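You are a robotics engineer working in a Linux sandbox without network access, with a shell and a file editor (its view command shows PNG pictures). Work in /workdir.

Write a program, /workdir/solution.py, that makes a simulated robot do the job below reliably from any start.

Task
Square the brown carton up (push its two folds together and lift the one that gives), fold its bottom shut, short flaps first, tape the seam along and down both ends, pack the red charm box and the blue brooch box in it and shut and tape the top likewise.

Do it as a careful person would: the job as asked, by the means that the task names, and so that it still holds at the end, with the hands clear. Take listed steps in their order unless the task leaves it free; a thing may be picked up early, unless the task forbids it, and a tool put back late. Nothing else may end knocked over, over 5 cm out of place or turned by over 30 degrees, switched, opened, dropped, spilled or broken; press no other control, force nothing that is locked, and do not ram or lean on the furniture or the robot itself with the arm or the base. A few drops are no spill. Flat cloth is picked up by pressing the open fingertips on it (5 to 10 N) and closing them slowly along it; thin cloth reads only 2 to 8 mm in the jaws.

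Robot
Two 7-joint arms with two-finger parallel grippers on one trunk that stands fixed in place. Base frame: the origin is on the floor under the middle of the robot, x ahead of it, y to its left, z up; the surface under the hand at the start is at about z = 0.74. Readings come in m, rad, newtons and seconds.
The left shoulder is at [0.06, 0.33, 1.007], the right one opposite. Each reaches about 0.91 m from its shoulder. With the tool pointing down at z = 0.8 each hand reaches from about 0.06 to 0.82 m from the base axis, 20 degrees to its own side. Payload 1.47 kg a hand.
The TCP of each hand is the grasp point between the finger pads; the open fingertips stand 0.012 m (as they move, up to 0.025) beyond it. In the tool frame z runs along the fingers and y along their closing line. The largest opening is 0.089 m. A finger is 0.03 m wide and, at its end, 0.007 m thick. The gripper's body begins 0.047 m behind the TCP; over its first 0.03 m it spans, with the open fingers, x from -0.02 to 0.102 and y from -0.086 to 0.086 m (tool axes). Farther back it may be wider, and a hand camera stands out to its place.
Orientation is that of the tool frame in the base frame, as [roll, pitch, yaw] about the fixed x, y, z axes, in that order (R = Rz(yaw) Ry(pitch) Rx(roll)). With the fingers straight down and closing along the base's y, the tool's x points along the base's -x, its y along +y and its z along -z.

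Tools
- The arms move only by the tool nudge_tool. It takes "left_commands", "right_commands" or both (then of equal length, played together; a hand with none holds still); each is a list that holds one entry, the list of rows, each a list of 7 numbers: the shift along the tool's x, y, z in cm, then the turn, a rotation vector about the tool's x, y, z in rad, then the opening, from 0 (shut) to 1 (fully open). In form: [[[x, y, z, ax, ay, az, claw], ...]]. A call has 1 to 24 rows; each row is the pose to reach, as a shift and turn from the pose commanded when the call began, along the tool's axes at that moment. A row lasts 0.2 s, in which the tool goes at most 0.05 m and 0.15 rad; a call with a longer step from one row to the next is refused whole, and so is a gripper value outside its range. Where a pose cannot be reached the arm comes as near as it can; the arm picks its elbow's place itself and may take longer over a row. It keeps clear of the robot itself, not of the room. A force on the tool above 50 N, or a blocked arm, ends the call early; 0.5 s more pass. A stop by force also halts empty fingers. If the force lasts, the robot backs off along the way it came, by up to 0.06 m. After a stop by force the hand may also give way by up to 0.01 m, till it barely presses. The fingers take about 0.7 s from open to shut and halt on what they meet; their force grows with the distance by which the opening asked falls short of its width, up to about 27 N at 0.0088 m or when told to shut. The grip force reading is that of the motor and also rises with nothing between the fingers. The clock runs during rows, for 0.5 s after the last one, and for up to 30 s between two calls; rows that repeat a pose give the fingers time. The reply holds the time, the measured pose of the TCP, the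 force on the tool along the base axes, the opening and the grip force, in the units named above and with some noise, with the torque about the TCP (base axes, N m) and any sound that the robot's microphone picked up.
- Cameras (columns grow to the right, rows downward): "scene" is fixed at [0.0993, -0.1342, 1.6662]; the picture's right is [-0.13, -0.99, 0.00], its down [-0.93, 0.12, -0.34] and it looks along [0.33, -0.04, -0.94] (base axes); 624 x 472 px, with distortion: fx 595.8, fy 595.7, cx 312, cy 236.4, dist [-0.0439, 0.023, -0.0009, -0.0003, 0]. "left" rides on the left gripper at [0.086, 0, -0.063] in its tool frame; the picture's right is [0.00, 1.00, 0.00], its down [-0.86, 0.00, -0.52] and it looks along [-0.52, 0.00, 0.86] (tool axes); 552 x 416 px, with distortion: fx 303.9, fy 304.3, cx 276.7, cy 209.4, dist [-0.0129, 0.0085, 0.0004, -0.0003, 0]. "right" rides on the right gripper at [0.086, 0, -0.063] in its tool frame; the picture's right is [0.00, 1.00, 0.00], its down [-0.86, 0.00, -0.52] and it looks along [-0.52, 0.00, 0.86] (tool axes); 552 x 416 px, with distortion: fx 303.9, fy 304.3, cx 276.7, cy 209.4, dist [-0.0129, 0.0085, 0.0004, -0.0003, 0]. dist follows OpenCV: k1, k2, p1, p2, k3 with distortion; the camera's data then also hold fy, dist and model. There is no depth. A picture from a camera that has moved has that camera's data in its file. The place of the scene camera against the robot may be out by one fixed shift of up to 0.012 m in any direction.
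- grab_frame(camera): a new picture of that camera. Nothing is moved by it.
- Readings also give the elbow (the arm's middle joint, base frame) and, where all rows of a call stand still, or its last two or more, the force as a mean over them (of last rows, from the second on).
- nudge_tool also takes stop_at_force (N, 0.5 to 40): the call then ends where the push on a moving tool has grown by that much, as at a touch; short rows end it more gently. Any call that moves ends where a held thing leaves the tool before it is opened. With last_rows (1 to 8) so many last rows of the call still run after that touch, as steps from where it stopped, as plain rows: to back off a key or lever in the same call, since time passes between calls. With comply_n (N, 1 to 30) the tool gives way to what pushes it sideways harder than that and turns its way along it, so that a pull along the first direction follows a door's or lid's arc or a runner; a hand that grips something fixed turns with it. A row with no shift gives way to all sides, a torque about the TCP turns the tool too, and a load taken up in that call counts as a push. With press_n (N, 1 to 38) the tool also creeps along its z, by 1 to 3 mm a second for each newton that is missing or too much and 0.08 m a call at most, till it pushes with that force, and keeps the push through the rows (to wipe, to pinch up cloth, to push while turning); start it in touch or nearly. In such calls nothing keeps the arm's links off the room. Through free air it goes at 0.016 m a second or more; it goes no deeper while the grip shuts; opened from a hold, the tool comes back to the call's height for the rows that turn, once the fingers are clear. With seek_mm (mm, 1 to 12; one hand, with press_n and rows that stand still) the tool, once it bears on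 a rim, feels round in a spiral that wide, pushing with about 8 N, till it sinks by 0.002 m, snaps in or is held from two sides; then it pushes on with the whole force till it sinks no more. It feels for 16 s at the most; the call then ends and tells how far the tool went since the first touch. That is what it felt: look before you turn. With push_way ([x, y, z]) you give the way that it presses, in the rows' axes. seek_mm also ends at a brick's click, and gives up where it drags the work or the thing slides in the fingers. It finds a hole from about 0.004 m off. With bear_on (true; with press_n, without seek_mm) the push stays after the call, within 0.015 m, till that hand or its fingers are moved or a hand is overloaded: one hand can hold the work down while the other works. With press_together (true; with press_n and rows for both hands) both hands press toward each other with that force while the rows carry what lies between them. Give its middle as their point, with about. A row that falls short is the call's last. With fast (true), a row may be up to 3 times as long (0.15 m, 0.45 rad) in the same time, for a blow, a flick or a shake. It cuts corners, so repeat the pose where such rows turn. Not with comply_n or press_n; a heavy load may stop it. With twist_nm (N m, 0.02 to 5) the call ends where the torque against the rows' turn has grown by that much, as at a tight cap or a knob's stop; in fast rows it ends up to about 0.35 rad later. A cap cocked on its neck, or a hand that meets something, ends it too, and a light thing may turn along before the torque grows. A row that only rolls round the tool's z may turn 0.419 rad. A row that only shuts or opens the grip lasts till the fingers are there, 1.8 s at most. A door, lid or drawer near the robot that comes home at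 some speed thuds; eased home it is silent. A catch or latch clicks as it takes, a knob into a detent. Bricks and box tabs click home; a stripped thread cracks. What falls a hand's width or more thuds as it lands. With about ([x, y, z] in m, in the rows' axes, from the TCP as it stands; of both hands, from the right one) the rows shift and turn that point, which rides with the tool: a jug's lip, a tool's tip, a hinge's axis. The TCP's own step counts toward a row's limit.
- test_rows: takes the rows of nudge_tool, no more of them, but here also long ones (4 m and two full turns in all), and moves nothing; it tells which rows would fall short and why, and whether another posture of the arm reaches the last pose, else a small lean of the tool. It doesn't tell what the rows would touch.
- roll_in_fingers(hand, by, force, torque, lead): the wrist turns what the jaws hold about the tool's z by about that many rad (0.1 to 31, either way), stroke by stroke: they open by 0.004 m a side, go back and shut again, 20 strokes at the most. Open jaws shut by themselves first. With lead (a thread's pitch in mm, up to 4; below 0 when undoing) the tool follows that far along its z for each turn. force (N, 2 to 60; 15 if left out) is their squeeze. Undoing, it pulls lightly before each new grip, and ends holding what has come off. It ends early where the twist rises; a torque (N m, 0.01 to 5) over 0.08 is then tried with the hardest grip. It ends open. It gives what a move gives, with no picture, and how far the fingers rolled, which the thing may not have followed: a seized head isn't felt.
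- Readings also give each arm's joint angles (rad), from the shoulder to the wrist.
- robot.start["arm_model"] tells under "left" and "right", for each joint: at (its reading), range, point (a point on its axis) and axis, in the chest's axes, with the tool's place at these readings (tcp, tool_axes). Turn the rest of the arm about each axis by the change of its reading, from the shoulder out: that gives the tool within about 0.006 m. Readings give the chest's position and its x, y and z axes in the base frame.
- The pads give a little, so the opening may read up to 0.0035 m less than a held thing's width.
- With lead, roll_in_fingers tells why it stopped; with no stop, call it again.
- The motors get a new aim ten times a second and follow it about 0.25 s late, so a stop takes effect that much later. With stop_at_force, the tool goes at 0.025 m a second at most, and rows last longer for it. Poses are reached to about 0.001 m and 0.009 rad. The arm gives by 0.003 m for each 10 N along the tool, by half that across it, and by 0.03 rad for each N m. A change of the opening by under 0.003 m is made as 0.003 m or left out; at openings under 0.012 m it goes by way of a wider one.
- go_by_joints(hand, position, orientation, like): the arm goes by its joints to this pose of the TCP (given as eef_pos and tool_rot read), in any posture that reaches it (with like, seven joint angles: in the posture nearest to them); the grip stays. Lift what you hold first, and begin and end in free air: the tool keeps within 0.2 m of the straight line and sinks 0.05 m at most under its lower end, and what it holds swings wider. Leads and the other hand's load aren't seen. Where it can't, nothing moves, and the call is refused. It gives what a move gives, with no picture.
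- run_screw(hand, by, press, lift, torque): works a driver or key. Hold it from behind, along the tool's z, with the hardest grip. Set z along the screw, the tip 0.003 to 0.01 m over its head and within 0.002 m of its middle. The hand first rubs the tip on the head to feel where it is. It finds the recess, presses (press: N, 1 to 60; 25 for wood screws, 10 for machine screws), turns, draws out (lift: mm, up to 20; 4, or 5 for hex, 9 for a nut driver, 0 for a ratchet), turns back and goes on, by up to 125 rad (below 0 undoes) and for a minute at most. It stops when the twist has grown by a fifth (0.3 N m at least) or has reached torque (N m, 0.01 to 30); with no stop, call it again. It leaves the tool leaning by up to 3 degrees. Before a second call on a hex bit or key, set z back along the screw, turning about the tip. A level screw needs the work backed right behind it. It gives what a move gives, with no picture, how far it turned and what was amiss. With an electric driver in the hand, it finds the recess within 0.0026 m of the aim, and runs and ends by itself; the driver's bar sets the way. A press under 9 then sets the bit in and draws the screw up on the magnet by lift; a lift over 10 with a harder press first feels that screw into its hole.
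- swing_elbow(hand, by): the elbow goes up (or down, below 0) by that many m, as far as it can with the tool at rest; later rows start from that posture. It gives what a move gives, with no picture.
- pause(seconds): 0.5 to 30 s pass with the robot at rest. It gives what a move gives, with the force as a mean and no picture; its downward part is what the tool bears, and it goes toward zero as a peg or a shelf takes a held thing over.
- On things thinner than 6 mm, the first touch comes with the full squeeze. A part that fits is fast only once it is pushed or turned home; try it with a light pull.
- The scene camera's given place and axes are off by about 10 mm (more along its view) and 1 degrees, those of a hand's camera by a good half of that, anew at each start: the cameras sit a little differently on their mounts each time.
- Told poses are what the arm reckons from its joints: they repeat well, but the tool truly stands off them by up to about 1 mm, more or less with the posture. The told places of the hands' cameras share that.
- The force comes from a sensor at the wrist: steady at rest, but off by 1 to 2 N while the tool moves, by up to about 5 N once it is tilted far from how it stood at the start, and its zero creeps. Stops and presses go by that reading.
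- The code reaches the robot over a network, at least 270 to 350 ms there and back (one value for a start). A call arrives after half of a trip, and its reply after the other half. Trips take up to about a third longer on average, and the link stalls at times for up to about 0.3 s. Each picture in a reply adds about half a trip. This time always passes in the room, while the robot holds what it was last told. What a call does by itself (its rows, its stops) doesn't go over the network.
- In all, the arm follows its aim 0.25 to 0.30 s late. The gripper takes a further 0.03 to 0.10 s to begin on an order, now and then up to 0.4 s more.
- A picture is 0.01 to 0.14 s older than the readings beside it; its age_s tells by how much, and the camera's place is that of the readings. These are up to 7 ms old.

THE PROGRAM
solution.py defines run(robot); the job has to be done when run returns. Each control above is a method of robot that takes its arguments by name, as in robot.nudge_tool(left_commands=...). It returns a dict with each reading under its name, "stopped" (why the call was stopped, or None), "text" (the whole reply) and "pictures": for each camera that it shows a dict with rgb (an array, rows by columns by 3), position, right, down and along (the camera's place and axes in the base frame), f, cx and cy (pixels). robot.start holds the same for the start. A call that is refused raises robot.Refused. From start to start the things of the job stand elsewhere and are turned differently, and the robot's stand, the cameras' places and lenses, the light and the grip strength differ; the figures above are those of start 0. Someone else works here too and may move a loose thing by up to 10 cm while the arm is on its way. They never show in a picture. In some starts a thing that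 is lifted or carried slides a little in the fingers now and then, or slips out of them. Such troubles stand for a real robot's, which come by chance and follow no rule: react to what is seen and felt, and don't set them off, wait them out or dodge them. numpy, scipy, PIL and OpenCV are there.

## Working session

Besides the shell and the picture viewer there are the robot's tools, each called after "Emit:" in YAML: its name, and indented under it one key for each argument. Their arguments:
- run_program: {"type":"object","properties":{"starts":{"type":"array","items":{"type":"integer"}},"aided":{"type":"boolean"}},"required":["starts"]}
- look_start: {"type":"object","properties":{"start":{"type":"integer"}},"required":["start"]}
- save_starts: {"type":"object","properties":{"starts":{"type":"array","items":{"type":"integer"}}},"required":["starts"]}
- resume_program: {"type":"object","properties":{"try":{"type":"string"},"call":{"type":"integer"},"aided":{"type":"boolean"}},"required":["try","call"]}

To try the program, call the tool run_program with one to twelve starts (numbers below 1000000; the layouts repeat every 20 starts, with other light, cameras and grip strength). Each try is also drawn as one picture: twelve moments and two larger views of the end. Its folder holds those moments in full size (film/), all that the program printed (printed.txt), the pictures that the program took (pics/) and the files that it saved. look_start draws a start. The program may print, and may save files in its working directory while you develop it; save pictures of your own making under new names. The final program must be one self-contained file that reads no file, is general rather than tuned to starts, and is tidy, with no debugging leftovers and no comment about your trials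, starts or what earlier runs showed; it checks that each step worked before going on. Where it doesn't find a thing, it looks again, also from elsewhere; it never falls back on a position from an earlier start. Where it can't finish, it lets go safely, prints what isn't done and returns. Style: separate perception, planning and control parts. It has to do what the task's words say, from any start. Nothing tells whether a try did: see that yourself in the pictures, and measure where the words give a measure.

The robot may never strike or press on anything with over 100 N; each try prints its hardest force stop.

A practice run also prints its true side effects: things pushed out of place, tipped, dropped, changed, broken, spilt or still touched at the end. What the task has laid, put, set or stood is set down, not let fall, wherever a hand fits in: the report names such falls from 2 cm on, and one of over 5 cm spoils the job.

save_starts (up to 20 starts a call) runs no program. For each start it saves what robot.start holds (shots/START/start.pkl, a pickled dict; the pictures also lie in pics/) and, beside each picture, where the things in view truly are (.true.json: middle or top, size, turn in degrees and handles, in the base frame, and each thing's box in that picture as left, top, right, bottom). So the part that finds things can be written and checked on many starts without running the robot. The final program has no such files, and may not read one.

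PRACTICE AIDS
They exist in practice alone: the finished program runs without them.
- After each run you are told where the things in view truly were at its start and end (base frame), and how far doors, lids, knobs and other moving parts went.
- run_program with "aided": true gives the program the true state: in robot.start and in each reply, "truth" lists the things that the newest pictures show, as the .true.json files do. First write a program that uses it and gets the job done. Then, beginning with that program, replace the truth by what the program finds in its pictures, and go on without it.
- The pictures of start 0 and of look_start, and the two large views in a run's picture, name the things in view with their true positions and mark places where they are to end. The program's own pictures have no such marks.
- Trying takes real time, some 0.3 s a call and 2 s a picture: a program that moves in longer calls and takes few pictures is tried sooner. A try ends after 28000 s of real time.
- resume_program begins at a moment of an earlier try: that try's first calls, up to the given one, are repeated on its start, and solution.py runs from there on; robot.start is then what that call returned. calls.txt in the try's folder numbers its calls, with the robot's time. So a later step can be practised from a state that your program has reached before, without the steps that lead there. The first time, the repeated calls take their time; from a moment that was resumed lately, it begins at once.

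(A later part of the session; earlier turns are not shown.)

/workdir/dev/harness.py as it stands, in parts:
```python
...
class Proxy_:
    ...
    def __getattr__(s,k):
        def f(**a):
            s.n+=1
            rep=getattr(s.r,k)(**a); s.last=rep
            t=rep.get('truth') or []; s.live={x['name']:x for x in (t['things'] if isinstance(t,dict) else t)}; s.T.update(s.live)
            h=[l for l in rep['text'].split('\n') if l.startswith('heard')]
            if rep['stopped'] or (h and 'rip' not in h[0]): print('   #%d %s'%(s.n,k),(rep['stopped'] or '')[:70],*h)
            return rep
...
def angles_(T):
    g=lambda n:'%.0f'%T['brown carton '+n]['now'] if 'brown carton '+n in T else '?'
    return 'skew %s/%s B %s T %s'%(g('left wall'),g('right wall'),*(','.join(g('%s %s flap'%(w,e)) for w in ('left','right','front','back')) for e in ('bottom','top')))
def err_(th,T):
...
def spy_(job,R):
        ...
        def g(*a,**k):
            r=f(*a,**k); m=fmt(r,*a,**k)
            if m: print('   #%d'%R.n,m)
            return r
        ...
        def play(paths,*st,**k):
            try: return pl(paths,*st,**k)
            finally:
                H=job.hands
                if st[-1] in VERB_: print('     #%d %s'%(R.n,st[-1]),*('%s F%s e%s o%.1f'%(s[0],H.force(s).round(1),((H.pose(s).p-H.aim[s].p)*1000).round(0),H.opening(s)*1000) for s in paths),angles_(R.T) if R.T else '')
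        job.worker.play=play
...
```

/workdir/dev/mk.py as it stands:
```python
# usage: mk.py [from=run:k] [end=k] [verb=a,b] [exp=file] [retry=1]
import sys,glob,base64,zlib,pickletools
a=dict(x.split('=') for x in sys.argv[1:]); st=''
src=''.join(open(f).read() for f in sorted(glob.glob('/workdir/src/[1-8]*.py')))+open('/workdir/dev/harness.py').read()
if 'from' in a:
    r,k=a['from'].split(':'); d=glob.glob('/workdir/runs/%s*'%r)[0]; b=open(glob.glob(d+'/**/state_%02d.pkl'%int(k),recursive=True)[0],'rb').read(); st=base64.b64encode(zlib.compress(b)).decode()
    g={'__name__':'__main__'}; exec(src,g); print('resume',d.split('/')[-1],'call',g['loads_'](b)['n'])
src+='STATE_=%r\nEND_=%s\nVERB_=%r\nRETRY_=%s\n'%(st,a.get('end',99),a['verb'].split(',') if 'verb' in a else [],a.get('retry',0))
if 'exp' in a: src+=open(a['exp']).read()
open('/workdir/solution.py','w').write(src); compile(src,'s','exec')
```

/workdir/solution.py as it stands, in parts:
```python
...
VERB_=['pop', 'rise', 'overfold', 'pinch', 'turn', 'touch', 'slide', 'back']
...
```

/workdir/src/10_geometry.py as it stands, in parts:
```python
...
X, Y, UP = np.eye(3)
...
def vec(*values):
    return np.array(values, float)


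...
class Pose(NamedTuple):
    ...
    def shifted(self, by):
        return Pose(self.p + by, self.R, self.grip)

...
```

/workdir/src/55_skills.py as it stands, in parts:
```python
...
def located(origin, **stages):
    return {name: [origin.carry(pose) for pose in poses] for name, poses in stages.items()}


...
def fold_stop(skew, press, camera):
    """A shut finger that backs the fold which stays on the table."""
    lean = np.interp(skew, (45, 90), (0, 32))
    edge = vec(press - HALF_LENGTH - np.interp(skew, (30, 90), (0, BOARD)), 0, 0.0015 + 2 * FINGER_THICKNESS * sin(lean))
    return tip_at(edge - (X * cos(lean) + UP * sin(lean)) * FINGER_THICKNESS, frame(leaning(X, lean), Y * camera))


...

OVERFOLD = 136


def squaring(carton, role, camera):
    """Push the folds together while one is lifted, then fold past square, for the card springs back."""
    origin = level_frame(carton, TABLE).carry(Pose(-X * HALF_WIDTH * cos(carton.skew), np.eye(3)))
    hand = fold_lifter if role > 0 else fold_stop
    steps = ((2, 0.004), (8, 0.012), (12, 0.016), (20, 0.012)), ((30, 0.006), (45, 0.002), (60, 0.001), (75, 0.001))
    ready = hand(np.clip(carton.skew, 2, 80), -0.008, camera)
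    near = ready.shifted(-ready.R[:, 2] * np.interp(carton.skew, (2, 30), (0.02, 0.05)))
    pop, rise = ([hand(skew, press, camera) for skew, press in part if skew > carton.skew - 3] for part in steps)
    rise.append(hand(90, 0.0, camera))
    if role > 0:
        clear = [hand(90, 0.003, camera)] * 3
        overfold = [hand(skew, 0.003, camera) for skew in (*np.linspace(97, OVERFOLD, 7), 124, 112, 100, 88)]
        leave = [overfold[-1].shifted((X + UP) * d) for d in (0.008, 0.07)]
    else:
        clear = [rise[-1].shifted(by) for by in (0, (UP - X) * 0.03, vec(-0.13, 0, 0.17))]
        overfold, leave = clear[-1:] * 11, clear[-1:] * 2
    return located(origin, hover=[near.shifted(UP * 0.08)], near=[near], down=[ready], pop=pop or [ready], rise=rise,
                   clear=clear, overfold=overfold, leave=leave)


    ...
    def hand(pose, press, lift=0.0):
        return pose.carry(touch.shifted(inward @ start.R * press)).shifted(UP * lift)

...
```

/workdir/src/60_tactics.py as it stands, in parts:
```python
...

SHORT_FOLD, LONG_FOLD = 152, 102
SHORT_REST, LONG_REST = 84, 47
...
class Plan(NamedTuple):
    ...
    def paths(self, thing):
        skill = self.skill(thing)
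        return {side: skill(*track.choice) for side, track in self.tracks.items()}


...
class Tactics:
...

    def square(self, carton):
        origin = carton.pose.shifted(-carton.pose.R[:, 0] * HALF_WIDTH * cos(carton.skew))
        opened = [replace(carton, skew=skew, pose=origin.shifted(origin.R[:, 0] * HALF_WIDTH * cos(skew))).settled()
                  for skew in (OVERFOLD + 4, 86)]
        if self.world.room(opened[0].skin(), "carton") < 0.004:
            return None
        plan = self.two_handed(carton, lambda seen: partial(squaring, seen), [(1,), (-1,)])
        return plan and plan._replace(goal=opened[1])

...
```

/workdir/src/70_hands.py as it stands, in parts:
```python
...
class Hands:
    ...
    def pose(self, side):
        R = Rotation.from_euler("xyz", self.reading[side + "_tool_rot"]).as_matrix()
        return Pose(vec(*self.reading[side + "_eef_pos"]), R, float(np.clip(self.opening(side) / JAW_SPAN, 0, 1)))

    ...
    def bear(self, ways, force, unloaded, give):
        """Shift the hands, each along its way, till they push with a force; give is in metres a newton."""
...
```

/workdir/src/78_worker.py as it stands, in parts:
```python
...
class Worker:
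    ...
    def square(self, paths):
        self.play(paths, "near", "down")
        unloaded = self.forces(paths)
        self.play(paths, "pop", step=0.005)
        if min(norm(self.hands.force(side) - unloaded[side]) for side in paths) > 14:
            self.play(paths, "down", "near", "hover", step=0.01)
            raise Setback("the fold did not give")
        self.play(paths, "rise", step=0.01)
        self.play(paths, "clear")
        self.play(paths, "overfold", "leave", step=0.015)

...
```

Emit:
run_program:
  starts: [0]
  aided: true

```text
start 0: the program crashed; ended at 78 s after 51 calls; force stops 0; side effects: none; picture: runs/034_start0/film.png
truly, at the start (base frame, m): brown carton middle [0.413, -0.212, 0.742], turned -109.0 degrees; red charm box middle [0.511, 0.015, 0.755], turned 173.0 degrees; brown carton inside top [0.371, -0.198, 0.818], turned -109.0 degrees; blue brooch box middle [0.338, -0.003, 0.757], turned 3.0 degrees; red tape gun middle [0.385, -0.55, 0.769], turned 1.0 degrees; brown carton right top flap middle [0.435, -0.41, 0.744], turned to -0.0 degrees (shut 90.0, open 0.0); brown carton back top flap middle [0.449, -0.383, 0.751], turned to 0.0 degrees (shut 90.0, open 0.0); brown carton back wall middle [0.365, -0.354, 0.751], turned to 178.0 degrees (shut 90.0, open 0.0); brown carton back bottom flap middle [0.281, -0.326, 0.751], turned to 0.0 degrees (shut 90.0, open 0.0); brown carton front top flap middle [0.497, -0.241, 0.742], turned to 0.0 degrees (shut 90.0, open 0.0); brown carton left bottom flap middle [0.342, -0.156, 0.748], turned to 0.0 degrees (shut 90.0, open 0.0); brown carton left top flap middle [0.503, -0.211, 0.748], turned to 0.0 degrees (shut 90.0, open 0.0); carton leaflet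 middle [0.668, -0.22, 0.873], turned -88.0 degrees; brown carton left wall middle [0.423, -0.184, 0.748], turned to 2.0 degrees (shut 90.0, open 0.0); brown carton front bottom flap middle [0.329, -0.184, 0.742], turned to 0.0 degrees (shut 90.0, open 0.0)
truly, at the end (base frame, m): brown carton middle [0.413, -0.212, 0.742], turned -109.0 degrees; red charm box middle [0.511, 0.015, 0.755], turned 173.0 degrees; brown carton inside top [0.371, -0.198, 0.818], turned -109.0 degrees; blue brooch box middle [0.338, -0.003, 0.757], turned 3.0 degrees; red tape gun middle [0.385, -0.55, 0.769], turned 1.0 degrees; brown carton back wall middle [0.365, -0.354, 0.751], turned to 178.0 degrees (shut 90.0, open 0.0); brown carton back top flap middle [0.449, -0.383, 0.751], turned to 0.0 degrees (shut 90.0, open 0.0)
truly, parts that move: brown carton right top flap turns from 90 (shut) to 0 (open) degrees: -0 at the start, -0 to -0 on the way, -0 at the end; brown carton back top flap turns from 90 (shut) to 0 (open) degrees: 0 at the start, 0 to 0 on the way, 0 at the end; brown carton back wall turns from 90 (shut) to 0 (open) degrees: 178 at the start, 178 to 178 on the way, 178 at the end; brown carton back bottom flap turns from 90 (shut) to 0 (open) degrees: 0 at the start, 0 to 0 on the way, 0 at the end; brown carton front top flap turns from 90 (shut) to 0 (open) degrees: 0 at the start, 0 to 0 on the way, 0 at the end; brown carton left bottom flap turns from 90 (shut) to 0 (open) degrees: 0 at the start, 0 to 0 on the way, 0 at the end; brown carton left top flap turns from 90 (shut) to 0 (open) degrees: 0 at the start, 0 to 0 on the way, 0 at the end; brown carton left wall turns from 90 (shut) to 0 (open) degrees: 2 at the start, 2 to 2 on the way, 2 at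 the end
[0] find the things #0 t=0 real 0
Traceback (most recent call last):
  File "solution.py", line 2231, in run
    print('[%d] %s #%d t=%.0f real %.0f'%(k,name,R.n,R.last['clock'],time.time()-t0))
                                                     ~~~~~~^^^^^^^^^
KeyError: 'clock'
```

```bash
cd /workdir && sed -i "s/R.last\['clock'\]/job.hands.reading['clock']/g" dev/harness.py && sed -i "s/s.last=rep$/s.last=rep/" dev/harness.py && python3 dev/mk.py from=034:1 end=4 verb=pop,rise,overfold,pinch,turn,touch,slide,back; cat runs/034_start0/calls.txt | tail -4;  cat /tmp/oa /tmp/ob | cut -c1-250 | tail -n +3
```

```text
resume 034_start0 call 51
48 76.4 s go_by_joints
49 76.7 s grab_frame
50 77.2 s grab_frame
51 77.6 s grab_frame
2 | drag 0.4@38,-19,-100 8s | sq 1.0@39,-12,-100 0s | tip 1.8@42,-20,-100 5s | short 0.46 | carry 0.2@42,-20,-156 26s | tape 1.1 0.7 0.4 0.4 1.6 | tip 0.9@31,-33,100 14s | tip 1.0@46,-23,29 6s | carry 0.2@46,-20,62 18s | pack 0.7 0.6 0.8 0.2 0.5 | ca
3 | drag NONE
4 | drag NONE
5 | drag 0.3@48,-6,-100 9s | sq 0.5@49,0,-100 0s | tip 0.7@50,0,-100 4s | short 0.32 | carry 0.4@52,5,172 15s | tape 0.8 0.3 0.2 0.3 0.7 | tip 0.7@52,5,90 11s | tip 0.8@56,5,10 8s | carry 0.3@52,0,66 17s | pack 0.4 0.4 0.2 0.2 0.4 | carry 0.4@56,2,-1
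10 | drag 0.4@49,-16,-100 6s | sq 0.9@51,-9,-100 0s | tip 0.7@45,-7,-90 4s | short 0.37 | carry 0.3@53,-10,150 12s | tape 1.3 1.1 0.4 0.8 0.6 | tip 1.2@51,-13,90 8s | tip 0.8@49,-16,0 3s | carry 0.2@47,-10,-16 7s | pack 0.5 0.5 0.3 0.6 0.5 | carry 0.
11 | drag 0.3@50,-7,-90 10s | sq 0.5@50,0,-90 0s | tip 0.6@45,-2,-90 5s | short 0.35 | carry 0.4@49,4,174 13s | tape 1.1 0.3 0.2 0.2 0.6 | tip 0.8@51,4,90 12s | tip 0.9@51,4,0 4s | carry 0.4@52,-7,-119 12s | pack 0.5 0.4 0.4 0.3 0.5 | carry 0.3@51,4,
12 | drag NONE
13 | drag 0.4@42,-18,-90 4s | sq 0.8@42,-11,-90 0s | tip 0.9@48,-12,-90 4s | short 0.43 | carry 0.3@40,-9,-138 15s | tape 0.7 0.4 0.3 0.4 1.3 | tip 0.9@48,-3,100 15s | tip 0.7@48,-6,0 5s | carry 0.3@40,-12,0 11s | pack 0.5 0.3 0.4 0.3 0.5 | carry 0.3
14 | sq 0.5@51,-1,-106 0s | tip 0.9@50,1,-90 4s | short 0.32 | carry 0.4@50,1,-9 13s | tape 0.9 0.3 0.2 0.3 1.2 | tip 0.7@50,-4,-100 12s | tip 1.0@50,-13,170 4s | carry 0.3@46,-4,-102 13s | pack 0.5 0.4 0.3 0.2 0.4 | carry 0.2@44,-10,-142 15s | tape 
```

Emit:
resume_program:
  try: "034_start0"
  call: 51
  aided: true

```text
start 0: the program ran to its end; ended at 137 s after 40 calls; force stops 0; side effects: none; picture: runs/035_start0/film.png
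truly, at the start (base frame, m): brown carton middle [0.413, -0.212, 0.742], turned -109.0 degrees; red charm box middle [0.511, 0.015, 0.755], turned 173.0 degrees; brown carton inside top [0.371, -0.198, 0.818], turned -109.0 degrees; blue brooch box middle [0.338, -0.003, 0.757], turned 3.0 degrees; red tape gun middle [0.385, -0.55, 0.769], turned 1.0 degrees; brown carton right top flap middle [0.435, -0.41, 0.744], turned to -0.0 degrees (shut 90.0, open 0.0); brown carton back top flap middle [0.449, -0.383, 0.751], turned to 0.0 degrees (shut 90.0, open 0.0); brown carton back wall middle [0.365, -0.354, 0.751], turned to 178.0 degrees (shut 90.0, open 0.0); brown carton back bottom flap middle [0.281, -0.326, 0.751], turned to 0.0 degrees (shut 90.0, open 0.0); brown carton front top flap middle [0.497, -0.241, 0.742], turned to 0.0 degrees (shut 90.0, open 0.0); brown carton left bottom flap middle [0.342, -0.156, 0.748], turned to 0.0 degrees (shut 90.0, open 0.0); brown carton left top flap middle [0.503, -0.211, 0.748], turned to 0.0 degrees (shut 90.0, open 0.0); carton leaflet middle [0.668, -0.22, 0.873], turned -88.0 degrees; brown carton left wall middle [0.423, -0.184, 0.748], turned to 2.0 degrees (shut 90.0, open 0.0); brown carton front bottom flap middle [0.329, -0.184, 0.742], turned to 0.0 degrees (shut 90.0, open 0.0)
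truly, at the end (base frame, m): brown carton middle [0.387, -0.2, 0.742], turned -100.0 degrees; red charm box middle [0.511, 0.015, 0.755], turned 173.0 degrees; brown carton inside top [0.343, -0.192, 0.818], turned -100.0 degrees; blue brooch box middle [0.338, -0.003, 0.757], turned 3.0 degrees; brown carton left wall middle [0.392, -0.17, 0.749], turned to 2.8 degrees (shut 90.0, open 0.0); brown carton right wall middle [0.354, -0.377, 0.745], turned to 2.8 degrees (shut 90.0, open 0.0); red tape gun middle [0.385, -0.55, 0.769], turned 1.0 degrees; brown carton back wall middle [0.359, -0.347, 0.753], turned to 177.2 degrees (shut 90.0, open 0.0); brown carton left bottom flap middle [0.308, -0.154, 0.749], turned to 0.3 degrees (shut 90.0, open 0.0); brown carton left top flap middle [0.476, -0.185, 0.749], turned to 0.0 degrees (shut 90.0, open 0.0); brown carton right top flap middle [0.437, -0.392, 0.745], turned to -0.1 degrees (shut 90.0, open 0.0); brown carton right bottom flap middle [0.27, -0.361, 0.745], turned to -0.0 degrees (shut 90.0, open 0.0); brown carton back top flap middle [0.447, -0.363, 0.753], turned to 0.5 degrees (shut 90.0, open 0.0); brown carton back bottom flap middle [0.272, -0.331, 0.753], turned to 0.0 degrees (shut 90.0, open 0.0); brown carton front bottom flap middle [0.299, -0.183, 0.742], turned to 0.0 degrees (shut 90.0, open 0.0); brown carton front top flap middle [0.474, -0.216, 0.742], turned to 0.0 degrees (shut 90.0, open 0.0)
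truly, parts that move: brown carton right top flap turns from 90 (shut) to 0 (open) degrees: -0 at the start, -0.1 to -0 on the way, -0.1 at the end; brown carton back top flap turns from 90 (shut) to 0 (open) degrees: 0 at the start, 0 to 0.5 on the way, 0.5 at the end; brown carton back wall turns from 90 (shut) to 0 (open) degrees: 178 at the start, 161.7 to 178 on the way, 177.2 at the end; brown carton back bottom flap turns from 90 (shut) to 0 (open) degrees: 0 at the start, 0 to 0 on the way, 0 at the end; brown carton front top flap turns from 90 (shut) to 0 (open) degrees: 0 at the start, 0 to 0 on the way, 0 at the end; brown carton left bottom flap turns from 90 (shut) to 0 (open) degrees: 0 at the start, 0 to 0.4 on the way, 0.3 at the end; brown carton left top flap turns from 90 (shut) to 0 (open) degrees: 0 at the start, 0 to 0 on the way, 0 at the end; brown carton left wall turns from 90 (shut) to 0 (open) degrees: 2 at the start, 2 to 18.4 on the way, 2.8 at the end
[1] square the carton up #51 t=78 real 0
   #59 at carton cost 0.41 {'l': (-1, (0.14, 0.095), 0, -90), 'r': (1, (0.14, 0.095), 0, 0)} err -0,-1,-0/0.2 -> 369,-273,-100 sk2 
     #62 touch l F[ 0.3 -0.1  0.3] e[ 0. -0. -0.] o0.0 skew 2/2 B 0,-0,0,0 T 0,-0,0,0
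     #66 touch r F[-2.  -0.1  4.7] e[-0. -0.  2.] o0.0 skew 2/2 B 0,-0,-0,0 T 0,-0,0,0
     #69 slide l F[ 2.3 -1.1  4.6] e[ 2. -1.  3.] o0.0 r F[ 0.3 -1.7  4.3] e[ 2. -1.  3.] o0.0 skew 2/2 B 0,-0,-0,0 T 0,-0,0,0
   #77 see 372,-274,-100 sk2  s0.98 err -0,-1,-0/-0.3 | skew 2/2 B 0,-0,-0,0 T 0,-0,0,0
   #87 at carton cost 0.90 {'l': (-1, 1), 'r': (1, 1)} err -1,-0,-0/-0.2 -> 385,-206,-100 sk86 
     #90 pop l F[ 1.5 18.   7.9] e[ 5. 11.  1.] o0.0 r F[ -4.3 -19.9   2. ] e[  2. -10.   4.] o48.4 skew 18/18 B 0,-0,0,0 T 0,-0,0,0
FAIL #91 Setback('the fold did not give')
end #91 t=136 real 52
```

```bash
cd /workdir && sed -i 's/steps = ((2, 0.004), (8, 0.012), (12, 0.016), (20, 0.012)), ((30, 0.006), (45, 0.002)/steps = ((2, 0.004), (8, 0.012), (12, 0.016), (20, 0.011), (30, 0.004)), ((45, 0.002)/' src/55_skills.py && sed -i 's/for side in paths) > 14:/for side in paths) > 16:/' src/78_worker.py && python3 dev/mk.py from=034:1 verb=pop,rise,pinch,turn,back,press,stick,along,down,cut,lift
```

```text
resume 034_start0 call 51
```

Emit:
resume_program:
  try: "034_start0"
  call: 51
  aided: true

```text
start 0: the program ran to its end; ended at 161 s after 51 calls; force stops 0; side effects: order brooch on the floor; order charms on the floor; picture: runs/036_start0/film.png
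truly, at the start (base frame, m): brown carton middle [0.413, -0.212, 0.742], turned -109.0 degrees; red charm box middle [0.511, 0.015, 0.755], turned 173.0 degrees; brown carton inside top [0.371, -0.198, 0.818], turned -109.0 degrees; blue brooch box middle [0.338, -0.003, 0.757], turned 3.0 degrees; red tape gun middle [0.385, -0.55, 0.769], turned 1.0 degrees; brown carton right top flap middle [0.435, -0.41, 0.744], turned to -0.0 degrees (shut 90.0, open 0.0); brown carton back top flap middle [0.449, -0.383, 0.751], turned to 0.0 degrees (shut 90.0, open 0.0); brown carton back wall middle [0.365, -0.354, 0.751], turned to 178.0 degrees (shut 90.0, open 0.0); brown carton back bottom flap middle [0.281, -0.326, 0.751], turned to 0.0 degrees (shut 90.0, open 0.0); brown carton front top flap middle [0.497, -0.241, 0.742], turned to 0.0 degrees (shut 90.0, open 0.0); brown carton left bottom flap middle [0.342, -0.156, 0.748], turned to 0.0 degrees (shut 90.0, open 0.0); brown carton left top flap middle [0.503, -0.211, 0.748], turned to 0.0 degrees (shut 90.0, open 0.0); carton leaflet middle [0.668, -0.22, 0.873], turned -88.0 degrees; brown carton left wall middle [0.423, -0.184, 0.748], turned to 2.0 degrees (shut 90.0, open 0.0); brown carton front bottom flap middle [0.329, -0.184, 0.742], turned to 0.0 degrees (shut 90.0, open 0.0)
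truly, at the end (base frame, m): brown carton middle [0.417, 0.001, 0.742], turned -100.0 degrees; brown carton inside top [0.373, 0.008, 0.818], turned -100.0 degrees; brown carton left bottom flap middle [0.34, 0.054, 0.78], turned to 0.3 degrees (shut 90.0, open 0.0); brown carton left wall middle [0.424, 0.04, 0.78], turned to 27.8 degrees (shut 90.0, open 0.0); brown carton back bottom flap middle [0.307, -0.115, 0.816], turned to 0.0 degrees (shut 90.0, open 0.0); brown carton back wall middle [0.395, -0.13, 0.816], turned to 152.2 degrees (shut 90.0, open 0.0); red tape gun middle [0.385, -0.55, 0.769], turned 1.0 degrees; brown carton left top flap middle [0.508, 0.025, 0.78], turned to 1.0 degrees (shut 90.0, open 0.0); brown carton back top flap middle [0.482, -0.145, 0.815], turned to 0.5 degrees (shut 90.0, open 0.0); brown carton front bottom flap middle [0.33, 0.016, 0.742], turned to 0.0 degrees (shut 90.0, open 0.0)
truly, parts that move: brown carton right top flap turns from 90 (shut) to 0 (open) degrees: -0 at the start, -0.1 to -0 on the way, -0.1 at the end; brown carton back top flap turns from 90 (shut) to 0 (open) degrees: 0 at the start, 0 to 0.5 on the way, 0.5 at the end; brown carton back wall turns from 90 (shut) to 0 (open) degrees: 178 at the start, 92.4 to 178 on the way, 152.2 at the end; brown carton back bottom flap turns from 90 (shut) to 0 (open) degrees: 0 at the start, 0 to 0 on the way, 0 at the end; brown carton front top flap turns from 90 (shut) to 0 (open) degrees: 0 at the start, 0 to 0 on the way, 0 at the end; brown carton left bottom flap turns from 90 (shut) to 0 (open) degrees: 0 at the start, 0 to 0.4 on the way, 0.3 at the end; brown carton left top flap turns from 90 (shut) to 0 (open) degrees: 0 at the start, 0 to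 1 on the way, 1 at the end; brown carton left wall turns from 90 (shut) to 0 (open) degrees: 2 at the start, 2 to 87.6 on the way, 27.8 at the end
[1] square the carton up #51 t=78 real 0
   #59 at carton cost 0.41 {'l': (-1, (0.14, 0.095), 0, -90), 'r': (1, (0.14, 0.095), 0, 0)} err -1,-1,-0/0.2 -> 369,-273,-100 sk2 
   #76 see 372,-274,-100 sk2  s0.98 err -0,-0,-0/-0.0 | skew 2/2 B 0,-0,-0,0 T 0,-0,0,0
   #86 at carton cost 0.75 {'l': (-1, 1), 'r': (1, 1)} err -0,-0,-0/0.1 -> 384,-205,-100 sk86 
     #87 down l F[ 0.4 -0.2  0.3] e[-0. -0.  0.] o0.0 r F[-0.5 -0.5 -0.7] e[-0. -0. -1.] o44.8 skew 2/2 B 0,-0,-0,0 T 0,-0,0,0
     #89 pop l F[3.  8.8 5. ] e[4. 5. 2.] o0.0 r F[ -2.3 -11.6   2.3] e[ 1. -6.  3.] o47.2 skew 27/27 B 0,-0,0,-0 T -0,-0,0,0
     #90 rise l F[ 1.6  4.9 -1.2] e[ 1.  2. -1.] o0.0 r F[-1.  -5.4  0.4] e[ 0. -2.  1.] o45.2 skew 88/88 B 0,-0,0,-0 T -0,-0,0,0
   #92 nudge_tool  heard: thud, thud
   #102 see 423,-125,-97 sk2  s0.17 err 14,-51,-0/3.3 | skew 28/28 B 0,-0,0,0 T 1,-0,0,0
FAIL #102 Setback('the carton is not where it was expected')
end #102 t=159 real 77
```

View /workdir/runs/036_start0/film.png

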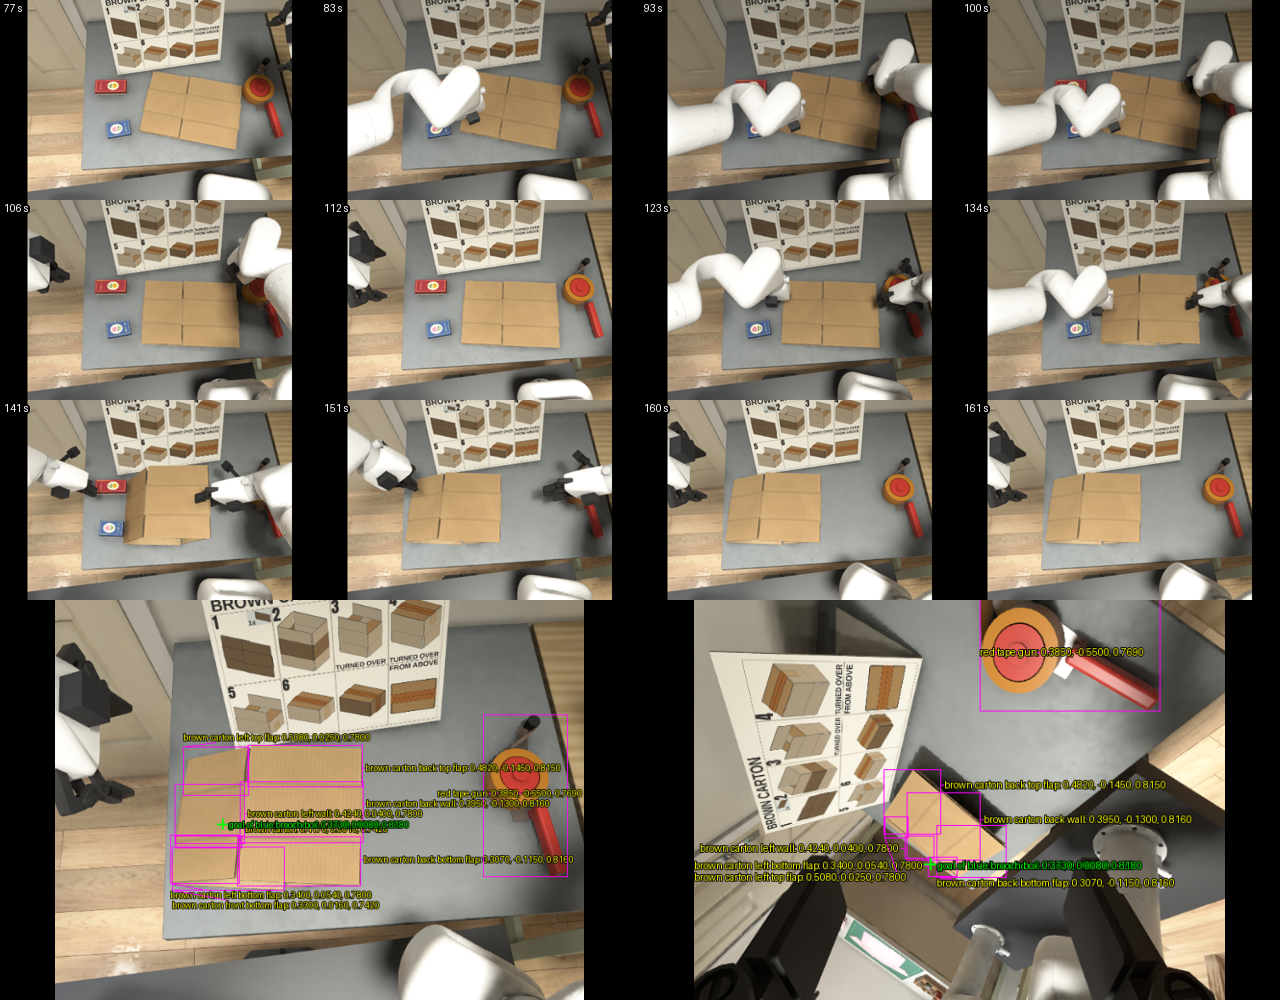

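```bash
cd /workdir && python3 - <<'E'
def sub(f,a,b):
    s=open(f).read(); assert s.count(a)==1,(f,a,s.count(a)); open(f,'w').write(s.replace(a,b))
sub('src/55_skills.py','lean = np.interp(skew, (45, 90), (0, 32))','lean = np.interp(skew, (45, 90), (0, 36))')
sub('src/55_skills.py','''        clear = [hand(90, 0.003, camera)] * 3
        overfold = [hand(skew, 0.003, camera) for skew in (*np.linspace(97, OVERFOLD, 7), 124, 112, 100, 88)]
        leave = [overfold[-1].shifted((X + UP) * d) for d in (0.008, 0.07)]
    else:
        clear = [rise[-1].shifted(by) for by in (0, (UP - X) * 0.03, vec(-0.13, 0, 0.17))]
        overfold, leave = clear[-1:] * 11, clear[-1:] * 2
    return located(origin, hover=[near.shifted(UP * 0.08)], near=[near], down=[ready], pop=pop or [ready], rise=rise,
                   clear=clear, overfold=overfold, leave=leave)''','''        pin = [hand(92, 0.006, camera)]
        clear = pin * 2
        overfold = [hand(skew, np.interp(skew, (100, 125), (0.006, 0.003)), camera) for skew in np.linspace(99, deepest, 7)]
        back = [hand(skew, 0.002, camera) for skew in np.linspace(deepest, 84, 6)[1:]]
        leave = [back[-1].shifted((X + UP) * d) for d in (0.008, 0.07)]
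    else:
        pin = rise[-1:]
        clear = [rise[-1].shifted(by) for by in ((UP - X) * 0.03, vec(-0.13, 0, 0.17))]
        overfold, back, leave = clear[-1:] * 7, clear[-1:] * 5, clear[-1:] * 2
    return located(origin, hover=[near.shifted(UP * 0.08)], near=[near], down=[ready], pop=pop or [ready], rise=rise,
                   pin=pin, clear=clear, overfold=overfold, back=back, leave=leave)''')
sub('src/55_skills.py','''OVERFOLD = 136


def squaring(carton, role, camera):''','''def squaring(carton, deepest, role, camera):''')
sub('src/60_tactics.py','def square(self, carton):','def square(self, carton, deepest=OVERFOLD):')
sub('src/60_tactics.py','for skew in (OVERFOLD + 4, 86)]','for skew in (deepest + 4, 86)]')
sub('src/60_tactics.py','partial(squaring, seen)','partial(squaring, seen, deepest)')
sub('src/60_tactics.py','SHORT_FOLD, LONG_FOLD = 152, 102','OVERFOLD, SHORT_FOLD, LONG_FOLD = 138, 152, 102')
sub('src/78_worker.py','''        self.play(paths, "clear")
        self.play(paths, "overfold", "leave", step=0.015)''','''        self.play(paths, "pin", step=0.005)
        lifter = min(paths, key=lambda side: -self.hands.aim[side].p[2])
        self.hands.bear({lifter: -UP}, 15.0, unloaded, 0.0006)
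        extra = self.hands.aim[lifter].p - paths[lifter]["pin"][0].p
        for stage, shares in (("clear", (1, 1)), ("overfold", (1, 0.7, 0.4, 0.2, 0, 0, 0))):
            paths[lifter][stage] = [pose.shifted(extra * share) for pose, share in zip(paths[lifter][stage], shares)]
        self.play(paths, "clear")
        self.play(paths, "overfold", "back", "leave", step=0.015)''')
sub('dev/harness.py','''            try: return pl(paths,*st,**k)
''','''            if len(st)>1 and any(x+'*' in VERB_ for x in st):
                for x in st: play(paths,x,**k)
                return
            if st[0]+'*' in VERB_:
                for i in range(len(next(iter(paths.values()))[st[0]])): play({s:{st[0]+'.':[p[st[0]][i]]} for s,p in paths.items()},st[0]+'.',**k)
                return
            try: return pl(paths,*st,**k)
''')
sub('dev/harness.py','if st[-1] in VERB_:','if st[-1] in VERB_ or st[-1][-1]==".":')
sub('dev/harness.py',"""    return 'skew %s/%s B %s T %s'%(g('left wall'),g('right wall'),*(','.join(g('%s %s flap'%(w,e)) for w in ('left','right','front','back')) for e in ('bottom','top')))""",
"""    fl=[','.join(g('%s %s flap'%(w,e)) for w in ('left','right','front','back')).replace('-0','0') for e in ('bottom','top')]
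    c=T.get('brown carton',{'centre':[0,0]})['centre']
    return 'sk%s %s @%.0f,%.0f'%(g('left wall'),' '.join(e+f for e,f in zip('BT',fl) if set(f)-set('01,?')),c[0]*1000,c[1]*1000)""")
E
python3 dev/mk.py from=034:1 verb=rise*,pin,clear,overfold*,pinch,turn,back,press,stick,along,cut,lift
```

```text
resume 034_start0 call 51
```

Emit:
resume_program:
  try: "034_start0"
  call: 51
  aided: true

```text
start 0: the program ran to its end; ended at 306 s after 137 calls; force stops 1, the hardest at 73 N; side effects: carton back bottom is still touched; carton front bottom is still touched; picture: runs/037_start0/film.png
truly, at the start (base frame, m): brown carton middle [0.413, -0.212, 0.742], turned -109.0 degrees; red charm box middle [0.511, 0.015, 0.755], turned 173.0 degrees; brown carton inside top [0.371, -0.198, 0.818], turned -109.0 degrees; blue brooch box middle [0.338, -0.003, 0.757], turned 3.0 degrees; red tape gun middle [0.385, -0.55, 0.769], turned 1.0 degrees; brown carton right top flap middle [0.435, -0.41, 0.744], turned to -0.0 degrees (shut 90.0, open 0.0); brown carton back top flap middle [0.449, -0.383, 0.751], turned to 0.0 degrees (shut 90.0, open 0.0); brown carton back wall middle [0.365, -0.354, 0.751], turned to 178.0 degrees (shut 90.0, open 0.0); brown carton back bottom flap middle [0.281, -0.326, 0.751], turned to 0.0 degrees (shut 90.0, open 0.0); brown carton front top flap middle [0.497, -0.241, 0.742], turned to 0.0 degrees (shut 90.0, open 0.0); brown carton left bottom flap middle [0.342, -0.156, 0.748], turned to 0.0 degrees (shut 90.0, open 0.0); brown carton left top flap middle [0.503, -0.211, 0.748], turned to 0.0 degrees (shut 90.0, open 0.0); carton leaflet middle [0.668, -0.22, 0.873], turned -88.0 degrees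; brown carton left wall middle [0.423, -0.184, 0.748], turned to 2.0 degrees (shut 90.0, open 0.0); brown carton front bottom flap middle [0.329, -0.184, 0.742], turned to 0.0 degrees (shut 90.0, open 0.0)
truly, at the end (base frame, m): brown carton middle [0.365, -0.096, 0.866], turned -150.0 degrees; brown carton inside top [0.404, -0.162, 0.912], turned -150.0 degrees; blue brooch box middle [0.339, -0.002, 0.757], turned 3.0 degrees; brown carton front bottom flap middle [0.367, -0.1, 0.955], turned to 8.0 degrees (shut 90.0, open 0.0); brown carton back bottom flap middle [0.44, -0.224, 0.957], turned to 6.8 degrees (shut 90.0, open 0.0); brown carton back wall middle [0.442, -0.229, 0.868], turned to 90.4 degrees (shut 90.0, open 0.0); brown carton right bottom flap middle [0.342, -0.198, 0.927], turned to 69.7 degrees (shut 90.0, open 0.0); brown carton left bottom flap middle [0.464, -0.127, 0.924], turned to 75.7 degrees (shut 90.0, open 0.0); brown carton right wall middle [0.312, -0.217, 0.867], turned to 89.6 degrees (shut 90.0, open 0.0); brown carton left wall middle [0.496, -0.109, 0.867], turned to 89.6 degrees (shut 90.0, open 0.0); brown carton front top flap middle [0.365, -0.096, 0.778], turned to -1.2 degrees (shut 90.0, open 0.0); brown carton back top flap middle [0.443, -0.23, 0.779], turned to 0.4 degrees (shut 90.0, open 0.0); brown carton right top flap middle [0.312, -0.217, 0.782], turned to -0.1 degrees (shut 90.0, open 0.0); brown carton left top flap middle [0.497, -0.109, 0.782], turned to -0.0 degrees (shut 90.0, open 0.0); carton leaflet middle [0.668, -0.22, 0.873], turned -88.0 degrees; red tape gun middle [0.385, -0.55, 0.769], turned 1.0 degrees
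truly, parts that move: brown carton right top flap turns from 90 (shut) to 0 (open) degrees: -0 at the start, -0.1 to -0 on the way, -0.1 at the end; brown carton back top flap turns from 90 (shut) to 0 (open) degrees: 0 at the start, 0 to 0.5 on the way, 0.4 at the end; brown carton back wall turns from 90 (shut) to 0 (open) degrees: 178 at the start, 45 to 178 on the way, 90.4 at the end; brown carton back bottom flap turns from 90 (shut) to 0 (open) degrees: 0 at the start, -2.3 to 6.8 on the way, 6.8 at the end; brown carton front top flap turns from 90 (shut) to 0 (open) degrees: 0 at the start, -1.2 to 0.6 on the way, -1.2 at the end; brown carton left bottom flap turns from 90 (shut) to 0 (open) degrees: 0 at the start, 0 to 132.6 on the way, 75.7 at the end; brown carton left top flap turns from 90 (shut) to 0 (open) degrees: 0 at the start, 0 to 0 on the way, -0 at the end; brown carton left wall turns from 90 (shut) to 0 (open) degrees: 2 at the start, 2 to 135 on the way, 89.6 at the end
 F[0.  0.8 9.4] e[2. 1. 5.] o48.0 sk110  @388,-198
     #100 overfold. l F[0.2 0.  0.5] e[ 0.  0. -0.] o0.0 r F[-0.1  2.   8.1] e[2. 1. 4.] o46.3 sk117  @388,-198
     #101 overfold. l F[0.1 0.  0.5] e[ 0.  0. -0.] o0.0 r F[1.2 1.6 4.8] e[2. 2. 3.] o45.6 sk124  @388,-198
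   #102 nudge_tool stopped in row 2 (right hand): the held thing left the tool; the comma
     #103 overfold. l F[ 0.3 -0.1  0.4] e[ 0.  0. -0.] o0.0 r F[-0.7  0.9  2.2] e[1. 0. 1.] o44.8 sk132  @386,-203
     #104 overfold. l F[ 0.2 -0.1  0.3] e[-0.  0. -0.] o0.0 r F[-2.8 -4.1 12.7] e[ 2. -2.  6.] o46.1 sk135  @389,-200
   #105 nudge_tool stopped in row 3 (right hand): the held thing left the tool; the comma
     #106 back l F[ 0.1 -0.1  0.2] e[-0.  0. -0.] o0.0 r F[ 0.1 -0.6 -0.9] e[-0. -0. -0.] o44.4 sk86  @386,-204
   #115 see 384,-211,-100 sk85  s0.96 err -1,-1,-0/0.2 | sk85  @386,-204
[2] turn its bottom up #115 t=171 real 89
   #125 at carton cost 1.49 {'l': (-1, 45, -20), 'r': (1, 45, -20)} err -1,0,-0/0.2 -> 394,-184,-90 sk90 0,0,0,0
     #128 pinch l F[0.2 7.5 2.6] e[ 1.  5. -0.] o54.5 r F[-0.5 -6.6 -0.5] e[ 1. -3.  1.] o53.6 sk88  @386,-207
     #130 turn l F[0.6 9.7 0.7] e[ 3.  5. -1.] o54.5 r F[ -0.3 -10.1  -1.3] e[ 1. -5. -0.] o53.2 sk91  @320,-185
   #140 see 396,-186,-91 sk91 1,1,1,-1 s0.92 err 0,-1,1/-0.0 | sk91  @319,-184
   #140 see blue box s0.70 err -0,-5,0/-0.2
[3] fold the bottom's short flaps #140 t=210 real 121
   #148 at carton cost 0.44 {'l': (-1, 15, 0), 'r': (1, 15, 0)} err 0,-1,1/0.1 
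     #151 back l F[ 0.  -0.6  0.3] e[ 0. -0.  0.] o0.0 r F[-0.1 -0.1 -0.7] e[ 0. -0. -0.] o0.0 sk89 B76,70,0,0 @320,-190
   #159 see 397,-193,-91 sk91 84,84,1,2 s0.86 err 0,-3,1/-0.1 | sk89 B76,70,0,0 @320,-190
   #159 see blue box s0.76 err -0,1,0/-0.1
[4] fold the bottom's long flaps #159 t=240 real 147
   #166 at carton cost 0.25 {'r': (1, -1)} err 0,-2,1/-0.1 -> 396,-154,-147 sk91 84,84,1,2
   #177 see 398,-155,-147 sk91 81,84,2,-2 s0.61 err -3,-3,1/-0.3 | sk87 B76,69,0,0 @359,-88
   #186 at carton cost 0.40 {'l': (-1, 22, 90), 'r': (1, 28, -90)} err -4,-3,1/-0.4 
   #188 nudge_tool stopped in row 7 (left hand): the force on the tool passed its limit a
     #188 back l F[-0.6  1.  -0.1] e[0. 0. 0.] o0.0 r F[ 1.7 -2.6 -1.4] e[0. 0. 0.] o0.0 sk90 B76,70,8,7 T0,0,-1,0 @365,-96
FAIL #188 Setback('stopped in row 7 (left hand): the force on the tool passed its limit at 73 N (the readings are from after the stop); the commanded pose is now the measured one')
end #188 t=306 real 213
```

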